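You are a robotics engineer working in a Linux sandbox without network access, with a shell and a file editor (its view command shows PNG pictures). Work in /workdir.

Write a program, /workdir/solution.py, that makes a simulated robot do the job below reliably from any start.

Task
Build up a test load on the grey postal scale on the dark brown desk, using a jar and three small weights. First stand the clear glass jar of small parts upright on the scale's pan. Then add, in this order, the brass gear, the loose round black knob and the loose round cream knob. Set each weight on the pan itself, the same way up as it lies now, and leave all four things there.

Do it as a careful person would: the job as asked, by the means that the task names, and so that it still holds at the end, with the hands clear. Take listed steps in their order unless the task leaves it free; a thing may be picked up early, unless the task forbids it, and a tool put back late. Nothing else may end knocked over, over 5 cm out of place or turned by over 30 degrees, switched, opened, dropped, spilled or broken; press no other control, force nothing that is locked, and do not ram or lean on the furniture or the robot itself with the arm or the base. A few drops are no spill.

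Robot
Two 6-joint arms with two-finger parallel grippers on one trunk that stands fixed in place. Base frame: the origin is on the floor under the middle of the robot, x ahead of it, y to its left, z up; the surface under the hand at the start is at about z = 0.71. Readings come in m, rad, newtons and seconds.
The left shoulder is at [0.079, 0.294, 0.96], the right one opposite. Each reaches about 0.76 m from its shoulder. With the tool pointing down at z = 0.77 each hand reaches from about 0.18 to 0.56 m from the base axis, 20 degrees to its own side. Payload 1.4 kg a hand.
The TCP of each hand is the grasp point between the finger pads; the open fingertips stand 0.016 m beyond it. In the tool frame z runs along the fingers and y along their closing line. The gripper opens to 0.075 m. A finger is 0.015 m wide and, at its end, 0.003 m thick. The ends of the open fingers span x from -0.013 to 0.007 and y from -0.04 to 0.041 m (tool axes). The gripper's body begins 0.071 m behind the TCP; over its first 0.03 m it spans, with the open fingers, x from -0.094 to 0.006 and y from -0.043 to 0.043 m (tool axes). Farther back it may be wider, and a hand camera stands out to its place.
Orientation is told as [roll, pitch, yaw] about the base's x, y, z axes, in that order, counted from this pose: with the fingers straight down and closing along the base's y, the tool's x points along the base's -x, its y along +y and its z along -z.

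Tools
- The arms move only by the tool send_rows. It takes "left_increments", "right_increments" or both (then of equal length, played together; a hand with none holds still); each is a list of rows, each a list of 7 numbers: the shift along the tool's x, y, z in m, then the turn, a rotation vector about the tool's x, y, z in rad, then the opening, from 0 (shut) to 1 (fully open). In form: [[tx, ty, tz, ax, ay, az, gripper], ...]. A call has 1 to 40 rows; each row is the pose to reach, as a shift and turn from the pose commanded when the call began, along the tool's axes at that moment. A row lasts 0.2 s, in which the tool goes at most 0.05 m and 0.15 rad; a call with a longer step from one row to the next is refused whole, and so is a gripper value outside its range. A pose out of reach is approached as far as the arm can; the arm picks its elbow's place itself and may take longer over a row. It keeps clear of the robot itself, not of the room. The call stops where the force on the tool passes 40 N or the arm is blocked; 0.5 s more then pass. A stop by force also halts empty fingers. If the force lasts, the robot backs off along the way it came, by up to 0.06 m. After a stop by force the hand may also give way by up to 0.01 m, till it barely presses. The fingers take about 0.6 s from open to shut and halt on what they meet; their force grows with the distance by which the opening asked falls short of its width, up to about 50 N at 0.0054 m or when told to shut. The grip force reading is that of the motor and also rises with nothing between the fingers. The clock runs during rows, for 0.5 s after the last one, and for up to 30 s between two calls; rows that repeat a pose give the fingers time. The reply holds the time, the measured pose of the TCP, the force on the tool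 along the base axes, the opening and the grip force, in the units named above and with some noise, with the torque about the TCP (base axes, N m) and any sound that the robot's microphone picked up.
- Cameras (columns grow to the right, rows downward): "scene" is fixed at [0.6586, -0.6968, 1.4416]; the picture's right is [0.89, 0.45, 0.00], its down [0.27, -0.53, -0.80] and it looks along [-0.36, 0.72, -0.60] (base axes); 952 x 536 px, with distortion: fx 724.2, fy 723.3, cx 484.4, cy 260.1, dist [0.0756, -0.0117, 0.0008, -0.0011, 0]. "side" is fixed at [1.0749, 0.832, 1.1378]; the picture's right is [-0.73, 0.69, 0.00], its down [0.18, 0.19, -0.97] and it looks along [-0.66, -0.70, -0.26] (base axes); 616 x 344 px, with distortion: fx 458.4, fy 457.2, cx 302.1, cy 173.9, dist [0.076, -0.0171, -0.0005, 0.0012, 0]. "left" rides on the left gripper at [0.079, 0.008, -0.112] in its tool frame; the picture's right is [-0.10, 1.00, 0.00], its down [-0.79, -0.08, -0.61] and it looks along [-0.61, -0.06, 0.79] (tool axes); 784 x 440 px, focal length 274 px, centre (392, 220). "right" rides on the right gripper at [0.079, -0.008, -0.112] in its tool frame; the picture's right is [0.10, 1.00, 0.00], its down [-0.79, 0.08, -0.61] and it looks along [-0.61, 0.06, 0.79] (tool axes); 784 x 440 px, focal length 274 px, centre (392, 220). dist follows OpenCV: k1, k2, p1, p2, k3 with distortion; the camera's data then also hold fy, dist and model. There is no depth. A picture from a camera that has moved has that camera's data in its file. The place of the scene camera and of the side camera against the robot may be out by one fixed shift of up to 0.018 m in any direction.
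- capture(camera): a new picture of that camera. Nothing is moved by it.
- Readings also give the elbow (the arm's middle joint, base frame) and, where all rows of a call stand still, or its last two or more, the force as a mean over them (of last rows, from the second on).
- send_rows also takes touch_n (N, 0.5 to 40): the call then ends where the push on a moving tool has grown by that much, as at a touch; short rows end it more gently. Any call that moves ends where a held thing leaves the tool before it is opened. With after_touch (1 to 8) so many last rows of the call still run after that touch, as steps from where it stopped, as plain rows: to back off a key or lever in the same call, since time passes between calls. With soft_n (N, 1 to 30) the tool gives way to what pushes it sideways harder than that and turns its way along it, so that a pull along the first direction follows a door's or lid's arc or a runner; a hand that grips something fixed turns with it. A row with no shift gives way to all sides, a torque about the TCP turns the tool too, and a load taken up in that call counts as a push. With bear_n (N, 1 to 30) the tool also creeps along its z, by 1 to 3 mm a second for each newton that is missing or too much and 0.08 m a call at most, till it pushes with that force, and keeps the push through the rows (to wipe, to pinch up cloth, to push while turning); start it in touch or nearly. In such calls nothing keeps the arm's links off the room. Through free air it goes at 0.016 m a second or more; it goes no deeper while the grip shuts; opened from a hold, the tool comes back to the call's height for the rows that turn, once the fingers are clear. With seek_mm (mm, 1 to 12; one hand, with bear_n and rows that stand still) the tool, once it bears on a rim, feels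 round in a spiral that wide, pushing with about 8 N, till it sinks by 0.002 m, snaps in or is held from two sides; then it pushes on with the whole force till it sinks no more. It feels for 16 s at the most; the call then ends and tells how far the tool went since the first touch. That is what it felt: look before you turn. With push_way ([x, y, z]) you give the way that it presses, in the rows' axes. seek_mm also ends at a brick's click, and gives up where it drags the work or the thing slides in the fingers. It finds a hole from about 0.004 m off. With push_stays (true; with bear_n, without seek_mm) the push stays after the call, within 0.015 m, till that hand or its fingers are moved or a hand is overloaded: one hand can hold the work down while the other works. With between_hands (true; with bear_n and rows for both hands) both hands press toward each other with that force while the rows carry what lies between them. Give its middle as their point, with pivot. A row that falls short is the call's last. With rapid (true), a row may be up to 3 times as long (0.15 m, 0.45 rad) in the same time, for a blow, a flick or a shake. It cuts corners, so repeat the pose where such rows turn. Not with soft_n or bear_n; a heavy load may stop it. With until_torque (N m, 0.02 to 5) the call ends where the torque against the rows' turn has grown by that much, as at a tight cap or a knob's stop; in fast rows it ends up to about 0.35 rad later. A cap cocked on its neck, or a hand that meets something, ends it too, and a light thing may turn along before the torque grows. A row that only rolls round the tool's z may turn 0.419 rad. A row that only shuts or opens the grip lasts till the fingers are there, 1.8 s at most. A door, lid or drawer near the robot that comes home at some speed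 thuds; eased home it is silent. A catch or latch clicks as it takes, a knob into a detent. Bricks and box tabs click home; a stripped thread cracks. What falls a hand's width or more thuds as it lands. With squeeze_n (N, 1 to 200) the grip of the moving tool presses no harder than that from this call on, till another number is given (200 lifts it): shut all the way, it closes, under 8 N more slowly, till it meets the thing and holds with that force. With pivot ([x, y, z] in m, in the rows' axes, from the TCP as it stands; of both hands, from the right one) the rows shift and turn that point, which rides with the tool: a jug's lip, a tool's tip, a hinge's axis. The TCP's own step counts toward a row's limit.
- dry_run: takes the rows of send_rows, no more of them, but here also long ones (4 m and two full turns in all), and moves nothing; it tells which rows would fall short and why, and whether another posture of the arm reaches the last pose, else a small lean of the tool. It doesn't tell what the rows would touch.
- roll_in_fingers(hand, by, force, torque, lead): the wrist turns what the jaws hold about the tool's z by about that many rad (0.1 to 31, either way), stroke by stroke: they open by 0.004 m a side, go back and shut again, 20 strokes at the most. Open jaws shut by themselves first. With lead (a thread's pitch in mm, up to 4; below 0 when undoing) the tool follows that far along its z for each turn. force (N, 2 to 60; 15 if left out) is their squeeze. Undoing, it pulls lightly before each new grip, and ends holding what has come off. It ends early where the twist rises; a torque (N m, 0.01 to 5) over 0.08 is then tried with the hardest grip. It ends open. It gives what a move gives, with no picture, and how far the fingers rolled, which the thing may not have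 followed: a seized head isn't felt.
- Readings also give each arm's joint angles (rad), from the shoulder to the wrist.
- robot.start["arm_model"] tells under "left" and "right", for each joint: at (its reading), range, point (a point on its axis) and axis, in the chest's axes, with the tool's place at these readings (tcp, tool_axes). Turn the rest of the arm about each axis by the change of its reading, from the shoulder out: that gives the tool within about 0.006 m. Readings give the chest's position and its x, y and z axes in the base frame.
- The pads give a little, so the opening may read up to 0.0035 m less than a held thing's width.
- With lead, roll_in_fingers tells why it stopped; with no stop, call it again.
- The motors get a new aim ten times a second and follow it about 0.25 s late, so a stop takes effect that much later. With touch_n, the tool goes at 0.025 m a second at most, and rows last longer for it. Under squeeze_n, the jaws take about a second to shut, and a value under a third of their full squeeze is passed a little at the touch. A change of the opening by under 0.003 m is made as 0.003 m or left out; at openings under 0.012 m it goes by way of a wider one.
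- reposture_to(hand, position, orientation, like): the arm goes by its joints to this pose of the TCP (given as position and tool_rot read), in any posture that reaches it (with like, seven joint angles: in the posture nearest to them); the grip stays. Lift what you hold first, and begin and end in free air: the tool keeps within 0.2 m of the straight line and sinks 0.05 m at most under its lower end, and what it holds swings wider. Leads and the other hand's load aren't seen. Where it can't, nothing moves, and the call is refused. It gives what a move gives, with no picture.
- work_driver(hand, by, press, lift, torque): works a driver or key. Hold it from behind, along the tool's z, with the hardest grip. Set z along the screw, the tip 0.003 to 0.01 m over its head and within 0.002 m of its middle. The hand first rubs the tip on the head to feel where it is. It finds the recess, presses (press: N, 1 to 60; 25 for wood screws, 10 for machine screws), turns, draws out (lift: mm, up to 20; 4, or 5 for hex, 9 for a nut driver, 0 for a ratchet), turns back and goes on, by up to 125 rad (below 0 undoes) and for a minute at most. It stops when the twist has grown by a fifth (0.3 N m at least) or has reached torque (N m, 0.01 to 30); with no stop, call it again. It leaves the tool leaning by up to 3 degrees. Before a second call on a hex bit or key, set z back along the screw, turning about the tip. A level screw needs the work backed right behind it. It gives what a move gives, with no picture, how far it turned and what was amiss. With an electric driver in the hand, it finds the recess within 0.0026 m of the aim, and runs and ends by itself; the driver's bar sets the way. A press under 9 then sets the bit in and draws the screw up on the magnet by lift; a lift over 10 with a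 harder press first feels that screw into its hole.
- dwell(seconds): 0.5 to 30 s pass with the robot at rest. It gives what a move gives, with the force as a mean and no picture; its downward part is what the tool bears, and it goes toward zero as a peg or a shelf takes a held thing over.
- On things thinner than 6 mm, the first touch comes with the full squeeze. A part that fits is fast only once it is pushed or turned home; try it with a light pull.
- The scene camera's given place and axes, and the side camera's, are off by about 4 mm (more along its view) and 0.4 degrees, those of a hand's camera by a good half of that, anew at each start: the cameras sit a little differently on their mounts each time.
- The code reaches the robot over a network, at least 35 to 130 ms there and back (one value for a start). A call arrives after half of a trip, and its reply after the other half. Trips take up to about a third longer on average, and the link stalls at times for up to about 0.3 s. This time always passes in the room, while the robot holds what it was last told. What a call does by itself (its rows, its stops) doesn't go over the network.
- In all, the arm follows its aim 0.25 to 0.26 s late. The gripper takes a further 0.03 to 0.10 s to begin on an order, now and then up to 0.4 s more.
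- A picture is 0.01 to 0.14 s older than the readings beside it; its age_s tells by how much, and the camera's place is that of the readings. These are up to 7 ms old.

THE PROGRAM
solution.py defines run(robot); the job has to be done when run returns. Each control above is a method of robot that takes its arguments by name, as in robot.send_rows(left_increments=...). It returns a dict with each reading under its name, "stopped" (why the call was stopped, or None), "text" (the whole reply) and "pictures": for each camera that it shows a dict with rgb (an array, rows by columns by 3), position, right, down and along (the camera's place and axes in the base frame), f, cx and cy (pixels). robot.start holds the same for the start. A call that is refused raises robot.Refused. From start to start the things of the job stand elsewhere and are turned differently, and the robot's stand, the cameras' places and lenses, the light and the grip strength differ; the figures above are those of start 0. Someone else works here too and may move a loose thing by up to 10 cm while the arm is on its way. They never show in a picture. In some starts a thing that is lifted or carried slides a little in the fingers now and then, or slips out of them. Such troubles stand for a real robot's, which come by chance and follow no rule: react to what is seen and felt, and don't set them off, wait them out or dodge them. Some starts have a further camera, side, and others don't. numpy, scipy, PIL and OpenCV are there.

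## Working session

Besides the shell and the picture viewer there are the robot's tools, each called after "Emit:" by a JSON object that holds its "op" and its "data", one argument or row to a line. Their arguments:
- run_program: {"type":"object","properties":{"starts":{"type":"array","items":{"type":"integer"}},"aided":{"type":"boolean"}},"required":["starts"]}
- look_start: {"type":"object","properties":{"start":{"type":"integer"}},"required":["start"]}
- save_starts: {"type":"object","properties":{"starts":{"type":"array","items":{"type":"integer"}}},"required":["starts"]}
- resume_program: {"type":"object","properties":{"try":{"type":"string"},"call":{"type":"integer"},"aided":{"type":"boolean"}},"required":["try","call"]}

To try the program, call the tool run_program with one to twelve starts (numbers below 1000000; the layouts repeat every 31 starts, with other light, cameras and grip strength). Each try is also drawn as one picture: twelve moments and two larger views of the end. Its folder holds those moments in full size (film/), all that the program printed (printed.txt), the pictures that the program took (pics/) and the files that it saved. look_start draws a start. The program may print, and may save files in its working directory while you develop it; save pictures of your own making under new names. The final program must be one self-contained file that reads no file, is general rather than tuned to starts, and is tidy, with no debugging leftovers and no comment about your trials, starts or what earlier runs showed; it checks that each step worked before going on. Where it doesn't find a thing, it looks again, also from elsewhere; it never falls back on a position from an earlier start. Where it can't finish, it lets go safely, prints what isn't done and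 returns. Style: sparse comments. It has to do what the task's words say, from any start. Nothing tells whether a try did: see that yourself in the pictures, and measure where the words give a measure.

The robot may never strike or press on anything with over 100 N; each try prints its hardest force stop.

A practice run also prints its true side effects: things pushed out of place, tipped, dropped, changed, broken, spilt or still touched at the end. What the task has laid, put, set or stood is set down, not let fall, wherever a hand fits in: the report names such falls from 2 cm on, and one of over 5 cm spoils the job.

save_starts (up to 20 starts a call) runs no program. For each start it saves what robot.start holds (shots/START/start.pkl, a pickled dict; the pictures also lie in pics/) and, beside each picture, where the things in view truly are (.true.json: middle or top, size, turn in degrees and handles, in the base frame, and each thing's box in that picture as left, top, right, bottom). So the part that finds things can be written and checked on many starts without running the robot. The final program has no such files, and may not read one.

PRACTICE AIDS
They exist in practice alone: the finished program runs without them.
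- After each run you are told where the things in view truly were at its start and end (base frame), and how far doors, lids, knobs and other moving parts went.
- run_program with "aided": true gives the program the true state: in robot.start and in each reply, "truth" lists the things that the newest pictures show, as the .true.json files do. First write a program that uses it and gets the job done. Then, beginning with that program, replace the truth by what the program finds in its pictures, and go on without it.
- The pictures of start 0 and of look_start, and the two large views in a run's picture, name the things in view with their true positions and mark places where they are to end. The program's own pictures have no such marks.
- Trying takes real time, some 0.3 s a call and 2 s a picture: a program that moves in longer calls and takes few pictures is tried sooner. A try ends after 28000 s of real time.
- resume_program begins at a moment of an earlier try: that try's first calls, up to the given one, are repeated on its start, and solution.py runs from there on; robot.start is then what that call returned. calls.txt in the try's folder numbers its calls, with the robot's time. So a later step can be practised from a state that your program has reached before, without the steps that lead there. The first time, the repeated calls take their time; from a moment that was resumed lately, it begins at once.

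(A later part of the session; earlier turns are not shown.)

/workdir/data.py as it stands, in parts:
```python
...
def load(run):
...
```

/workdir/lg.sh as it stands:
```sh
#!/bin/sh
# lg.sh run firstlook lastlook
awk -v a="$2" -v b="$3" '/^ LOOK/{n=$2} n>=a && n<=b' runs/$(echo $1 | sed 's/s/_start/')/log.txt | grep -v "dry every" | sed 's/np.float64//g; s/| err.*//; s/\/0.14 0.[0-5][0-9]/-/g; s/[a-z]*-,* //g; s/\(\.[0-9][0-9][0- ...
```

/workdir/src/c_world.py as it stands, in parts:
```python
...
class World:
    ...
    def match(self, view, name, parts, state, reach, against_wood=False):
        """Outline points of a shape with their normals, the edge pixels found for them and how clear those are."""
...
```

```bash
cd /workdir && cat > moves.py <<'E'
import sys,pickle,numpy as np,glob
np.set_printoptions(precision=3,suppress=True,linewidth=220)
for run in sorted(sum([glob.glob('runs/%s_*'%a) for a in sys.argv[1:]],[])):
    M=pickle.load(open(run+'/meta.pkl','rb'));last={}
    for i,m in enumerate(M):
        cnt={}
        for t in m['truth'] or []:
            n=t['name'];cnt[n]=cnt.get(n,0)+1
        k={}
        for t in m['truth'] or []:
            n=t['name'];k[n]=k.get(n,0)+1;key=(n,k[n],cnt[n])
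            c=np.array(t.get('centre',t.get('top')))
            if key in last and np.linalg.norm(c-last[key][0])>0.008 and not m['held'] and not last[key][3]:
                print(run[5:],'look',last[key][2],i,key,'moved',c-last[key][0],'dist before %.3f after %.3f'%(np.linalg.norm(last[key][1]-last[key][0]),np.linalg.norm(m['p']-last[key][0])),'tilt',t.get('tilt'))
            last[key]=(c,m['p'],i,m['held'])
E
python3 moves.py 006 007 008 009; python3 -c "
import pickle
M=pickle.load(open('runs/009_start10/meta.pkl','rb'))
for t in M[0]['truth']:print(t)
"
```

```text
006_start1 look 4 5 ('parts jar', 1, 1) moved [-0.015  0.06   0.   ] dist before 0.124 after 0.079 tilt 0
007_start1 look 10 11 ('felt pen', 1, 1) moved [0.025 0.024 0.   ] dist before 0.414 after 0.414 tilt 7
007_start2 look 4 5 ('parts jar', 1, 1) moved [0.025 0.059 0.   ] dist before 0.135 after 0.087 tilt 0
007_start2 look 7 13 ('felt pen', 2, 4) moved [0.    0.048 0.   ] dist before 0.394 after 0.287 tilt 7
007_start2 look 7 13 ('felt pen', 3, 4) moved [ 0.    -0.048  0.   ] dist before 0.406 after 0.263 tilt 7
007_start2 look 9 23 ('felt pen', 2, 2) moved [0.    0.048 0.   ] dist before 0.432 after 0.369 tilt 7
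008_start0 look 3 18 ('book', 1, 1) moved [ 0.87  -0.365  0.294] dist before 0.981 after 0.615 tilt 0
008_start0 look 18 19 ('book', 1, 1) moved [-0.87   0.365 -0.294] dist before 0.406 after 0.604 tilt 0
008_start3 look 9 10 ('wire spool', 2, 3) moved [0.3   0.113 0.175] dist before 0.344 after 0.347 tilt 0
008_start3 look 9 10 ('wire spool', 3, 3) moved [-0.3   -0.113 -0.175] dist before 0.342 after 0.341 tilt 0
008_start3 look 11 12 ('brass gear', 1, 1) moved [-0.061 -0.009  0.   ] dist before 0.085 after 0.030 tilt 0
008_start3 look 12 13 ('brass gear', 1, 1) moved [-0.012 -0.002  0.   ] dist before 0.068 after 0.171 tilt 0
008_start3 look 21 22 ('book', 1, 1) moved [-0.87   0.365 -0.294] dist before 0.389 after 0.598 tilt 0
008_start3 look 28 29 ('wire spool', 1, 2) moved [0.3   0.273 0.155] dist before 0.394 after 0.418 tilt 0
008_start3 look 28 29 ('wire spool', 2, 2) moved [-0.3   -0.273 -0.155] dist before 0.400 after 0.394 tilt 0
008_start5 look 10 11 ('wire spool', 1, 1) moved [-0.3   -0.427 -0.155] dist before 0.322 after 0.579 tilt 0
008_start6 look 11 12 ('wire spool', 1, 2) moved [-0.3   -0.286 -0.155] dist before 0.386 after 0.405 tilt 0
008_start6 look 11 12 ('wire spool', 2, 2) moved [0.3   0.286 0.155] dist before 0.491 after 0.484 tilt 0
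008_start6 look 24 25 ('wire spool', 1, 2) moved [0.3   0.286 0.155] dist before 0.403 after 0.427 tilt 0
008_start6 look 24 25 ('wire spool', 2, 2) moved [-0.3   -0.286 -0.155] dist before 0.401 after 0.395 tilt 0
008_start7 look 11 12 ('wire spool', 1, 1) moved [-0.3   -0.415 -0.155] dist before 0.298 after 0.498 tilt 0
008_start7 look 11 19 ('felt pen', 1, 2) moved [0.025 0.024 0.   ] dist before 0.299 after 0.383 tilt 7
008_start7 look 11 19 ('felt pen', 2, 2) moved [-0.025 -0.024  0.   ] dist before 0.301 after 0.382 tilt 7
008_start7 look 19 20 ('wire spool', 1, 1) moved [-0.3   -0.415 -0.155] dist before 0.315 after 0.491 tilt 0
008_start7 look 18 27 ('felt pen', 1, 1) moved [-0.025 -0.024  0.   ] dist before 0.404 after 0.434 tilt 7
008_start7 look 3 28 ('stiff coiled cable', 1, 1) moved [0.    0.    0.022] dist before 1.115 after 0.905 tilt 0
008_start7 look 26 33 ('wire spool', 1, 2) moved [-0.3   -0.415 -0.155] dist before 0.387 after 0.402 tilt 0
008_start7 look 26 33 ('wire spool', 2, 2) moved [0.3   0.255 0.175] dist before 0.416 after 0.331 tilt 0
008_start7 look 19 34 ('felt pen', 1, 2) moved [-0.025 -0.024  0.   ] dist before 0.382 after 0.383 tilt 7
008_start7 look 19 34 ('felt pen', 2, 2) moved [0.025 0.024 0.   ] dist before 0.383 after 0.375 tilt 7
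009_start10 look 4 5 ('parts jar', 1, 1) moved [-0.096 -0.029  0.   ] dist before 0.131 after 0.083 tilt 0
009_start10 look 15 16 ('wire spool', 2, 3) moved [0.338 0.16  0.175] dist before 0.352 after 0.358 tilt 0
009_start10 look 15 16 ('wire spool', 3, 3) moved [-0.338 -0.16  -0.175] dist before 0.354 after 0.354 tilt 0
009_start10 look 7 17 ('wire spool', 2, 2) moved [ 0.    0.16 -0.02] dist before 0.307 after 0.511 tilt 0
009_start11 look 4 5 ('felt pen', 2, 2) moved [0.    0.048 0.   ] dist before 0.406 after 0.418 tilt 7
009_start11 look 12 13 ('brass gear', 1, 1) moved [-0.059 -0.004  0.   ] dist before 0.085 after 0.036 tilt 0
009_start11 look 13 14 ('brass gear', 1, 1) moved [-0.026 -0.001  0.   ] dist before 0.066 after 0.176 tilt 0
009_start12 look 4 5 ('parts jar', 1, 1) moved [-0.062  0.032  0.   ] dist before 0.124 after 0.080 tilt 1
009_start12 look 5 6 ('parts jar', 1, 1) moved [-0.015  0.008  0.   ] dist before 0.104 after 0.104 tilt 0
009_start5 look 11 12 ('wire spool', 1, 1) moved [-0.3   -0.427 -0.155] dist before 0.302 after 0.578 tilt 0
009_start5 look 39 40 ('wire spool', 1, 1) moved [0.3   0.267 0.175] dist before 0.355 after 0.302 tilt 0
009_start5 look 31 41 ('wire spool', 1, 2) moved [0.3   0.267 0.175] dist before 0.282 after 0.276 tilt 0
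009_start5 look 31 41 ('wire spool', 2, 2) moved [-0.3   -0.267 -0.175] dist before 0.322 after 0.259 tilt 0
009_start5 look 41 42 ('wire spool', 1, 2) moved [-0.3   -0.267 -0.175] dist before 0.259 after 0.275 tilt 0
009_start5 look 41 42 ('wire spool', 2, 2) moved [0.3   0.267 0.175] dist before 0.276 after 0.245 tilt 0
009_start5 look 47 55 ('wire spool', 1, 1) moved [-0.3   -0.267 -0.175] dist before 0.289 after 0.338 tilt 0
009_start8 look 3 4 ('parts jar', 1, 1) moved [ 0.042 -0.041  0.   ] dist before 0.300 after 0.130 tilt 0
009_start8 look 13 15 ('book', 1, 1) moved [-0.87   0.365 -0.294] dist before 0.321 after 0.596 tilt 0
009_start8 look 21 22 ('book', 1, 2) moved [-0.87   0.365 -0.294] dist before 0.335 after 0.556 tilt 0
009_start8 look 21 22 ('book', 2, 2) moved [-0.86   0.51  -0.446] dist before 0.367 after 0.607 tilt 0
009_start8 look 29 30 ('wire spool', 1, 2) moved [-0.248 -0.32  -0.155] dist before 0.335 after 0.417 tilt 0
009_start8 look 29 30 ('wire spool', 2, 2) moved [ 0.    0.16 -0.02] dist before 0.398 after 0.448 tilt 0
009_start8 look 29 30 ('book', 2, 2) moved [-0.87   0.365 -0.318] dist before 0.404 after 0.518 tilt 0
009_start8 look 36 37 ('wire spool', 1, 3) moved [0.248 0.32  0.155] dist before 0.330 after 0.363 tilt 0
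009_start8 look 36 37 ('wire spool', 2, 3) moved [-0.248 -0.32  -0.155] dist before 0.338 after 0.332 tilt 0
009_start9 look 5 10 ('felt pen', 1, 1) moved [0.025 0.024 0.   ] dist before 0.441 after 0.328 tilt 7
009_start9 look 12 13 ('brass gear', 1, 1) moved [0.052 0.053 0.   ] dist before 0.093 after 0.045 tilt 0
009_start9 look 11 15 ('wire spool', 1, 2) moved [-0.3   -0.385 -0.155] dist before 0.283 after 0.448 tilt 0
009_start9 look 11 15 ('wire spool', 2, 2) moved [ 0.    0.16 -0.02] dist before 0.291 after 0.510 tilt 0
009_start9 look 15 22 ('wire spool', 1, 2) moved [0.3   0.385 0.155] dist before 0.503 after 0.419 tilt 0
009_start9 look 15 22 ('wire spool', 2, 2) moved [ 0.   -0.16  0.02] dist before 0.448 after 0.320 tilt 0
009_start9 look 38 39 ('wire spool', 2, 3) moved [ 0.   -0.16  0.02] dist before 0.396 after 0.387 tilt 0
009_start9 look 21 39 ('felt pen', 1, 1) moved [-0.025 -0.024  0.   ] dist before 0.423 after 0.397 tilt 7
009_start9 look 38 39 ('wire spool', 3, 3) moved [ 0.    0.16 -0.02] dist before 0.401 after 0.389 tilt 0
{'name': 'parts jar', 'centre': [0.504, -0.213, 0.76], 'size': [0.056, 0.056, 0.1], 'yaw': 120.0, 'tilt': 0, 'foot_top_z': [0.71, 0.81]}
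{'name': 'postal scale pan', 'top': [0.442, -0.015, 0.751], 'size': [0.17, 0.15], 'yaw': 0.0}
{'name': 'brass gear', 'centre': [0.43, 0.147, 0.719], 'size': [0.044, 0.044, 0.018], 'yaw': -170.0, 'tilt': 0, 'foot_top_z': [0.71, 0.728]}
{'name': 'spare knob', 'centre': [0.293, -0.058, 0.721], 'size': [0.034, 0.034, 0.022], 'yaw': 51.0, 'tilt': 0, 'foot_top_z': [0.71, 0.732]}
{'name': 'spare knob', 'centre': [0.251, -0.222, 0.721], 'size': [0.034, 0.034, 0.022], 'yaw': -34.0, 'tilt': 0, 'foot_top_z': [0.71, 0.732]}
{'name': 'postal scale', 'centre': [0.442, -0.037, 0.73], 'size': [0.18, 0.205, 0.041], 'yaw': 0.0, 'tilt': 0, 'foot_top_z': [0.71, 0.751]}
{'name': 'wire spool', 'centre': [0.462, -0.36, 0.735], 'size': [0.052, 0.052, 0.05], 'yaw': 0.0, 'tilt': 0, 'foot_top_z': [0.71, 0.76]}
```

```bash
cd /workdir && head -c 1500 runs/009_start12/calls.txt; echo; ./lg.sh 009s12 5 12 200 | head -70
```

```text
1 1.5 s send_rows
2 2.9 s send_rows
3 4.8 s send_rows
4 4.9 s capture
5 7.9 s send_rows
6 8.0 s capture
7 9.4 s send_rows
8 10.8 s send_rows
9 10.8 s capture
10 12.8 s send_rows
11 12.9 s capture
12 14.6 s send_rows
13 14.9 s dry_run
14 16.5 s send_rows
15 17.3 s send_rows
16 17.4 s capture
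17 19.2 s send_rows
18 19.3 s capture
19 20.1 s capture
20 21.9 s send_rows
21 22.0 s capture
22 24.1 s send_rows
23 26.1 s send_rows
24 26.1 s capture
25 28.5 s send_rows
26 28.8 s dry_run
27 32.0 s send_rows
28 32.8 s send_rows
29 33.5 s send_rows
30 34.3 s send_rows
31 35.1 s send_rows
32 35.1 s capture
33 35.6 s capture
34 36.0 s capture
35 39.5 s send_rows
36 41.4 s send_rows
37 41.5 s capture
38 43.8 s send_rows
39 44.1 s dry_run
40 47.4 s send_rows
41 48.1 s send_rows
42 48.9 s send_rows
43 49.7 s send_rows
44 50.4 s send_rows
45 50.5 s capture
46 51.5 s send_rows
47 52.3 s send_rows
48 53.0 s send_rows
49 53.8 s send_rows
50 53.9 s capture
51 54.8 s send_rows
52 55.6 s send_rows
53 56.4 s send_rows
54 57.1 s send_rows
55 57.2 s capture
56 58.1 s send_rows
57 58.9 s send_rows
58 59.8 s send_rows
59 60.6 s send_rows
60 60.7 s capture
61 61.6 s send_rows
62 62.4 s send_rows
63 63.1 s send_rows
64 63.9 s send_rows
65 64.0 s capture
66 64.9 s send_rows
67 65.6 s send_rows
68 66.4 s send_rows
69 67.2 s send_rows
70 67.2 s capture
71 68.1 s send_rows
72 68.2 s capture
73 71.5 s send_rows
74 71.9 s dry_run
75 75.0 s send_rows
76 76.0 s send_rows
77 76.0 s capture
78 77.0 s send_rows
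79 77.
 LOOK 5 0.7s scale/0 0.74, jar/0 0.43, jar/0.035 0.00, cream/0 0.24, cream/0.035 0.00, spool/0 0.99 
 est-true sc[-5 -9 0] ja[ 55 -43 0] ge[-4 -9 0] bl[ -4 -10 0] cr[ -6 -11 0] sp[ -7 -11 0]
 LOOK 6 0.7s scale/0 0.74, jar/0 0.37, jar/0.035 0.00, cream/0 0.09, cream/0.035 0.00, spool/0 0.99 
 est-true sc[-5 -9 0] ja[ 70 -51 0] ge[-4 -9 0] bl[ -4 -10 0] cr[ -6 -11 0] sp[ -7 -11 0]
 SETBACK in line_up the jar is no longer where it was
 SETBACK in pick the jar is no longer where it was
WITHDRAW right
 t21.9 r n3 d [-37.8 -3.3 -45.6] p [ 0.4108 -0.2627 0.8898] F [1.4, -0.5, -3.5] w 0.0747 0.0 
 LOOK 7 0.6s scale/0 0.93, jar/None 0.23, cream/0 0.88, spool/0 0.99 
 est-true sc[-4 -9 0] ge[-4 -8 0] bl[ -4 -10 0] cr[ -6 -11 0] sp[ -7 -11 0]
 t24.1 r n5 d [ 52.7 -22.7 -181.6] p [ 0.2607 -0.2993 0.999 ] F [1.0, 2.0, -3.1] w 0.0747 0.2 
 SETBACK in transfer the jar is no longer where it was
TRANSFER jar
 t26.1 l n7 d [ -1.6 -301.2 -0.1] p [0.2577 0.0002 1.0013] F [-3.1, 6.0, -4.5] w 0.0037 0.0 
 LOOK 8 0.3s scale/0 0.94, jar/None 0.94, gear/0 0.98, black/0 0.98, cream/0 0.97, spool/0 0.98 
 est-true sc[ -3 -11 0] ja[ -8 -10 0] ge[-1 -9 0] bl[ -3 -10 0] cr[ -7 -12 0] sp[ -9 -13 0]
 t28.5 l n7 d [ 81.2 287.1 -30.5] p [0.2618 0.2984 1.0018] F [4.2, -1.3, 3.2] w 0.0037 0.1 
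CHOOSE jar
 -> Plan(cost=(0.7164), arm='left', tilt=0.7, yaw=(-1.0949), end_yaw=(-0.4758), spot=array([ 0.043 , -0.0335]))
PICK jar
 t32.0 l n13 d [ -26. -537.4 101.2] p [ 0.3231 -0.2361 0.9171] F [-6.2, 11.3, -1.5] w 0.075 0.1 
LINE_UP jar 0.118 0.02
 t32.8 l n2 d [14.9 -3.2 14.7] p [ 0.3223 -0.2364 0.9129] F [-0.7, 2.7, -0.3] w 0.075 0.0 
 t33.5 l n1 d [11.7 -2.5 12. ] p [ 0.3218 -0.2367 0.9129] F [-2.5, 4.0, 1.2] w 0.075 0.1 
 t34.3 l n1 d [11.7 -1.9 11.9] p [ 0.3218 -0.2367 0.9128] F [-1.2, 3.3, 0.1] w 0.075 0.0 
 t35.1 l n1 d [11.7 -1.9 11.8] p [ 0.3218 -0.2367 0.9128] F [-1.0, 1.9, -0.1] w 0.075 0.0 
 LOOK 9 0.4s jar/0 0.37, jar/0.035 0.32, spool/0 0.33, spool/0.035 0.25, 
 est-true sc[ -3 -12 0] ja[ -7 -10 0] ge[-1 -9 0] bl[ -3 -11 0] cr[ -6 -12 0] sp[ -8 -14 0]
 LOOK 10 0.3s jar/0 0.36, jar/0.035 0.36, spool/0 0.30, spool/0.035 0.24, 
 est-true sc[ -3 -12 0] ja[ -7 -10 0] ge[-1 -9 0] bl[ -3 -11 0] cr[ -6 -12 0] sp[ -8 -14 0]
 SETBACK in line_up the jar is no longer where it was
 SETBACK in pick the jar is no longer where it was
WITHDRAW left
 LOOK 11 0.3s jar/None 0.33, spool/0 0.35, spool/0.035 0.23, 
 est-true sc[ -3 -12 0] ge[ -1 -10 0] bl[ -3 -11 0] cr[ -6 -13 0] sp[ -8 -14 0]
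 t39.5 l n13 d [ 284.8 174.8 -433.5] p [0.2615 0.2986 0.9961] F [0.0, -1.8, -3.0] w 0.075 0.0 
 SETBACK in transfer the jar is no longer where it was
TRANSFER jar
 t41.4 l n7 d [ -3. -298.6 -5.8] p [0.2605 0.0016 1.0044] F [-3.5, 6.3, -3.9] w 0.004 0.0 
 LOOK 12 0.3s scale/0 0.99, jar/None 0.92, gear/0 0.98, black/0 0.98, cream/0 0.98, spool/0 0.98 
 est-true sc[ -3 -12 0] ja[ -8 -10 0] ge[ -1 -10 0] bl[ -3 -11 0] cr[ -6 -12 0] sp[ -8 -14 0]
 t43.8 l n7 d [ 85.6 284.7 -27. ] p [0.2598 0.2996 1.0029] F [3.3, -2.0, 3.1] w 0.004 0.1 
CHOOSE jar
 -> Plan(cost=(0.7163), arm='left', tilt=0.7, yaw=(-1.0943), end_yaw=(-0.4762), spot=array([ 0.043 , -0.0335]))
PICK jar
 t47.4 l n13 d [ -27.6 -538.7 103.4] p [ 0.3256 -0.2373 0.9142] F [-2.7, 7.3, 0.2] w 0.0747 0.0 
LINE_UP jar 0.118 0.02
 t48.1 l n1 d [14.3 -2.7 12.4] p [ 0.3251 -0.2376 0.9144] F [-2.5, 6.8, 0.6] w 0.0747 0.1 
 t48.9 l n1 d [14.5 -2.1 12.5] p [ 0.3251 -0.2376 0.9144] F [-2.1, 6.9, 0.3] w 0.0747 0.0 
 t49.7 l n1 d [14.5 -2.1 12.5] p [ 0.3251 -0.2376 0.9144] F [-3.5, 5.9, 0.4] w 0.0747 0.0 
 t50.4 l n1 d [14.5 -2.1 12.5] p [ 0.3251 -0.2376 0.9144] F [-3.2, 6.0, -0.3] w 0.0747 0.2 
```

```bash
cd /workdir && cat > lay.py <<'E'
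import json,numpy as np
np.set_printoptions(precision=2,suppress=True)
for s in range(20):
    th=json.load(open(f'shots/{s}/pics/000_left.true.json'))['things']
    o=[]
    for t,n in list(zip(th,('jar','scale','gear','black','cream')))+[(t,'spool') for t in th if t['name']=='wire spool' and t['centre'][2]<0.8]:
        o.append('%s(%.2f,%+.2f)'%(n[:2],*t.get('centre',t.get('top'))[:2]))
    print('%2d'%s,*o)
E
python3 lay.py
```

```text
 0 ja(0.52,-0.06) sc(0.53,+0.12) ge(0.38,+0.12) bl(0.35,+0.20) cr(0.33,-0.09) sp(0.55,-0.22)
 1 ja(0.34,-0.27) sc(0.46,-0.01) ge(0.43,+0.13) bl(0.30,-0.03) cr(0.33,-0.13) sp(0.48,-0.36)
 2 ja(0.39,-0.56) sc(0.53,-0.23) ge(0.40,-0.01) bl(0.38,-0.12) cr(0.38,-0.46) sp(0.55,-0.58)
 3 ja(0.47,-0.21) sc(0.48,-0.02) ge(0.43,+0.13) bl(0.29,+0.08) cr(0.34,-0.00) sp(0.50,-0.36)
 4 ja(0.55,-0.18) sc(0.53,+0.01) ge(0.30,+0.12) bl(0.38,+0.06) cr(0.34,-0.18) sp(0.55,-0.34)
 5 ja(0.56,-0.38) sc(0.53,-0.12) ge(0.30,+0.12) bl(0.38,-0.17) cr(0.33,-0.28) sp(0.55,-0.47)
 6 ja(0.40,-0.29) sc(0.53,-0.03) ge(0.53,+0.11) bl(0.38,-0.01) cr(0.30,-0.19) sp(0.55,-0.38)
 7 ja(0.52,-0.35) sc(0.48,-0.16) ge(0.30,-0.08) bl(0.32,-0.14) cr(0.33,-0.20) sp(0.50,-0.51)
 8 ja(0.42,-0.32) sc(0.58,-0.07) ge(0.37,+0.10) bl(0.38,+0.03) cr(0.44,-0.11)
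 9 ja(0.35,-0.34) sc(0.53,-0.08) ge(0.37,+0.01) bl(0.32,-0.06) cr(0.40,-0.07) sp(0.55,-0.42)
10 ja(0.50,-0.21) sc(0.44,-0.01) ge(0.43,+0.15) bl(0.29,-0.06) cr(0.25,-0.22) sp(0.46,-0.36)
11 ja(0.39,-0.22) sc(0.51,-0.01) ge(0.35,+0.16) bl(0.33,-0.02) cr(0.30,-0.25) sp(0.53,-0.36)
12 ja(0.42,-0.26) sc(0.53,+0.08) ge(0.37,+0.20) bl(0.39,+0.06) cr(0.43,-0.15) sp(0.55,-0.26)
13 ja(0.45,-0.42) sc(0.53,-0.17) ge(0.32,-0.06) bl(0.39,-0.11) cr(0.32,-0.29) sp(0.55,-0.51)
14 ja(0.43,-0.25) sc(0.53,+0.02) ge(0.49,+0.19) bl(0.32,+0.06) cr(0.31,-0.08) sp(0.55,-0.32)
15 ja(0.48,-0.49) sc(0.53,-0.18) ge(0.47,+0.01) bl(0.38,-0.12) cr(0.39,-0.21) sp(0.55,-0.53)
16 ja(0.42,-0.21) sc(0.47,+0.04) ge(0.31,+0.14) bl(0.32,+0.07) cr(0.33,-0.03) sp(0.49,-0.31)
17 ja(0.44,-0.27) sc(0.53,+0.01) ge(0.39,+0.09) bl(0.39,-0.02) cr(0.33,-0.07) sp(0.55,-0.33)
18 ja(0.45,-0.44) sc(0.53,-0.13) ge(0.47,+0.01) bl(0.38,+0.03) cr(0.30,-0.18) sp(0.55,-0.47)
19 ja(0.43,-0.24) sc(0.48,+0.06) ge(0.29,+0.16) bl(0.30,-0.02) cr(0.26,-0.08) sp(0.50,-0.29)
```

```bash
cd /workdir && cat > fstat.py <<'E'
import re,glob,sys,numpy as np
np.set_printoptions(precision=1,suppress=True,linewidth=220)
pat=re.compile(r'\s+t([\d.]+) (\w) n(\d+) d \[(.*?)\] p \[(.*?)\] F \[(.*?)\] w ([\d.]+)')
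for run in sorted(sum([glob.glob('runs/%s_*'%a) for a in sys.argv[1:]],[])):
    last={};ph='';out={}
    for l in open(run+'/log.txt'):
        if l[0].isupper(): 
            w=l.split();ph=w[0]
            if ph=='LINE_UP' and float(w[-2])==0: ph='FINAL'
            if ph=='RELEASE': out.setdefault('contact',[]).append(F[2])
        m=pat.match(l)
        if not m: continue
        p=np.array(m[5].split(),float);F=np.array(m[6].split(','),float)
        if m[2] in last and p[2]-last[m[2]][2]<-0.002 and ph in('LINE_UP','FINAL','CARRY'): out.setdefault(ph,[]).append(F[2])
        last[m[2]]=p
    print(run[5:],*['%s %.1f/%.1f'%(k,np.median(v),max(v)) if k!='contact' else 'contact %s'%np.array(v) for k,v in sorted(out.items())])
E
python3 fstat.py 007 008 009; grep -B1 -A9 SET_DOWN runs/009_start10/log.txt | cut -c1-160 | head -50
```

```text
007_start1 CARRY 0.2/0.6 FINAL 3.7/4.7 LINE_UP 2.6/3.6
007_start2 CARRY 0.3/0.5 FINAL 3.3/4.7 LINE_UP 1.9/4.1
008_start0 CARRY -0.2/1.3 FINAL 3.4/4.1 LINE_UP 2.3/4.1
008_start3 CARRY 1.9/2.2 FINAL 3.1/4.7 LINE_UP 2.2/3.8
008_start4 CARRY -1.8/-1.8 FINAL 3.0/4.2 LINE_UP 3.0/5.2
008_start5 FINAL 2.2/6.1 LINE_UP 2.7/4.4
008_start6 CARRY 0.5/0.9 FINAL 2.2/2.9 LINE_UP 1.8/3.8
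008_start7 CARRY -0.2/0.6 FINAL 3.4/5.1 LINE_UP 2.6/3.8
009_start10 CARRY 0.9/1.7 FINAL 3.3/9.2 LINE_UP 1.7/3.6 contact [0.  4.4 4.4 2.6]
009_start11 CARRY 0.8/2.0 FINAL 3.5/6.8 LINE_UP 3.2/5.4 contact [0.5 2.4 6.1 5.9]
009_start12 LINE_UP 1.5/3.8
009_start5 CARRY 1.0/2.7 FINAL 2.5/4.9 LINE_UP 2.0/3.4 contact [3.  4.5 5.  3.5 1.  2.1 3.7 8.8]
009_start8 CARRY 1.1/2.4 FINAL 2.9/7.5 LINE_UP 2.4/3.5 contact [0.9 0.5 3.9 1.4]
009_start9 CARRY 0.9/2.2 FINAL 4.2/4.4 LINE_UP 2.2/3.5 contact [-0.6  2.5  3.   2.4]
      est-true sc[1 1 0] ge[0 0 0] bl[1 0 0] cr[ 2 -1  0] sp[2 0 0] HELD [ 0.486 -0.048  0.758  0.858] [0.2471 1.0164 0.4552]
SET_DOWN right 0.8094712005050274
   t49.0 r n3 d [ 2.6 -0.1  6.6] p [ 0.4809 -0.0453  0.8118] F [0.1, -1.2, -0.6] w 0.0551 53.7 {'touch_n': 12}  
   t49.9 r n2 d [ 1.5 -0.   3.7] p [ 0.4806 -0.0448  0.8115] F [-3.6, -1.7, 0.0] w 0.0551 52.8 {'touch_n': 12}  
RELEASE right 0.003700000000000033
   t50.7 r n1 d [-1.3  0.  -3.4] p [ 0.4802 -0.0443  0.8118] F [0.7, -0.1, 0.0] w 0.0551 53.3   
   t52.1 r n3 d [0. 0. 0.] p [ 0.4812 -0.0441  0.8124] F [-2.7, -1.0, 0.1] w 0.0751 0.1   
   t53.6 r n5 d [-33.2   1.2 -84.7] p [ 0.4822 -0.0449  0.8911] F [-3.5, -2.0, -3.3] w 0.0751 0.1   
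 LOOK 15 0.2s scale/0 0.79, jar/0 0.86, gear/0 0.97, black/0.14 0.00, cream/0.14 0.00, spool/0.14 0.00 | err [-0.7  1.7 -3.2] [ 1.1 -3.  -3. ]
      est-true sc[1 1 0] ja[0 1 0] ge[0 1 0] bl[1 0 0] cr[ 2 -1  0] sp[2 0 0]
WITHDRAW right
--
      est-true sc[0 0 0] ja[-2 -1  1] bl[1 0 0] cr[ 1 -1  0] sp[ 1 -1 -1] HELD [0.454 0.025 0.762 0.781] [ 0.1754 -1.66   -1.6631]
SET_DOWN left 0.777032151276974
   t78.3 l n4 d [5.4 0.  7.8] p [0.4526 0.0194 0.7817] F [1.0, 0.3, 1.0] w 0.0104 53.1 {'touch_n': 12}  
   t79.3 l n2 d [ 2.3 -0.   3.3] p [0.4532 0.019  0.7787] F [0.5, -0.3, 1.2] w 0.0104 52.9 {'touch_n': 12}  
   t80.2 l n2 d [ 2.3 -0.   3.3] p [0.4547 0.0181 0.778 ] F [-2.0, 2.4, 4.4] w 0.0104 52.6 {'touch_n': 12}  
RELEASE left 0.003300000000000077
   t81.0 l n1 d [-1.9  0.  -2.7] p [0.4547 0.0179 0.7785] F [-0.5, 0.5, 1.5] w 0.0104 53.1   
   t82.4 l n3 d [0. 0. 0.] p [0.4546 0.0179 0.7783] F [0.6, 0.3, 1.6] w 0.0403 0.0   
   t83.5 l n3 d [-24.2   0.5 -33.8] p [0.4505 0.0209 0.806 ] F [-0.1, 0.6, -1.8] w 0.0403 0.0   
 LOOK 23 0.2s scale/0 0.75, jar/0 0.72, gear/0 0.95, black/0 0.99, cream/0 0.93, spool/0.14 0.00 | err [ 0.5  1.3 -0.1] [ 0.7  7.6 -3.2]
      est-true sc[0 1 0] ja[-1 -1  1] ge[0 0 0] bl[1 0 0] cr[ 1 -1  0] sp[ 2 -1 -1]
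--
      est-true sc[0 0 0] ja[-1  0  1] ge[0 0 0] cr[ 0 -1  0] sp[ 1 -2 -1] HELD [0.385 0.032 0.76  0.783] [ 1.4679 -0.8624 -0.0143]
SET_DOWN left 0.7724415565127348
   t106.6 l n4 d [4.3 0.1 8. ] p [0.3828 0.0273 0.7776] F [-0.7, -0.1, 1.8] w 0.0316 53.4 {'touch_n': 12}  
   t107.6 l n2 d [1.9 0.  3.5] p [0.3836 0.0266 0.7748] F [-1.0, 1.0, 2.3] w 0.0316 52.6 {'touch_n': 12}  
   t108.5 l n2 d [1.9 0.  3.5] p [0.3844 0.0255 0.7744] F [-2.4, 0.4, 4.4] w 0.0316 53.7 {'touch_n': 12}  
RELEASE left 0.007523011034098685
   t109.3 l n1 d [-3.7 -0.1 -6.6] p [0.3841 0.0255 0.7751] F [-0.2, -0.4, 1.2] w 0.0316 53.5   
   t110.7 l n3 d [0. 0. 0.] p [0.3835 0.026  0.7747] F [-0.7, 1.0, 1.2] w 0.0577 0.1   
   t111.8 l n3 d [-24.4  -0.6 -43.9] p [0.3799 0.0305 0.8148] F [-0.9, 0.5, -2.4] w 0.0577 0.1   
 LOOK 31 0.2s scale/0 0.75, jar/0 0.63, gear/0 0.98, black/0 0.99, cream/0 0.96, spool/0.14 0.00 | err [0.1 2.  1.1] [ 0.8  4.4 -3.3]
      est-true sc[0 0 0] ja[-1  0  1] ge[0 0 0] bl[ 0 -1  0] cr[ 0 -1  0] sp[ 1 -2 -1]
--
      est-true sc[0 0 0] ja[-1  1  1] ge[ 0 -1  0] bl[ 0 -1  0] sp[ 0 -2 -1] HELD [ 0.391 -0.058  0.76   0.782] [-0.7967 -1.3936  0.3986]
SET_DOWN left 0.7734185510119326
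   t149.9 l n4 d [6.4 0.2 7. ] p [ 0.3846 -0.0623  0.7793] F [-1.1, -0.1, 2.2] w 0.0307 53.3 {'touch_n': 12}  
   t150.8 l n2 d [2.7 0.1 2.9] p [ 0.3863 -0.0644  0.7794] F [0.5, -1.0, 2.6] w 0.0307 53.3 {'touch_n': 12}  
RELEASE left 0.004099999999999989
   t151.6 l n1 d [-2.8 -0.1 -3. ] p [ 0.3865 -0.0643  0.7797] F [1.4, -2.6, 1.1] w 0.0307 52.8   
   t153.0 l n3 d [0. 0. 0.] p [ 0.3858 -0.0623  0.7779] F [-1.6, -0.1, 0.0] w 0.0577 0.1   
   t154.1 l n3 d [-34.7  -1.4 -37.4] p [ 0.3846 -0.0587  0.8189] F [-0.8, -0.3, -3.1] w 0.0577 0.1   
 LOOK 43 0.3s scale/0 0.82, jar/0 0.81, gear/0 0.95, black/0 0.94, cream/0 0.99, spool/0 0.99 | err [-0.5  2.2  1.7] [ 1.   6.1 -6. ]
      est-true sc[0 0 0] ja[-1  1  1] ge[ 0 -1  0] bl[ 0 -1  0] cr[ 1 -1  0] sp[ 0 -2 -1]
WITHDRAW left
```

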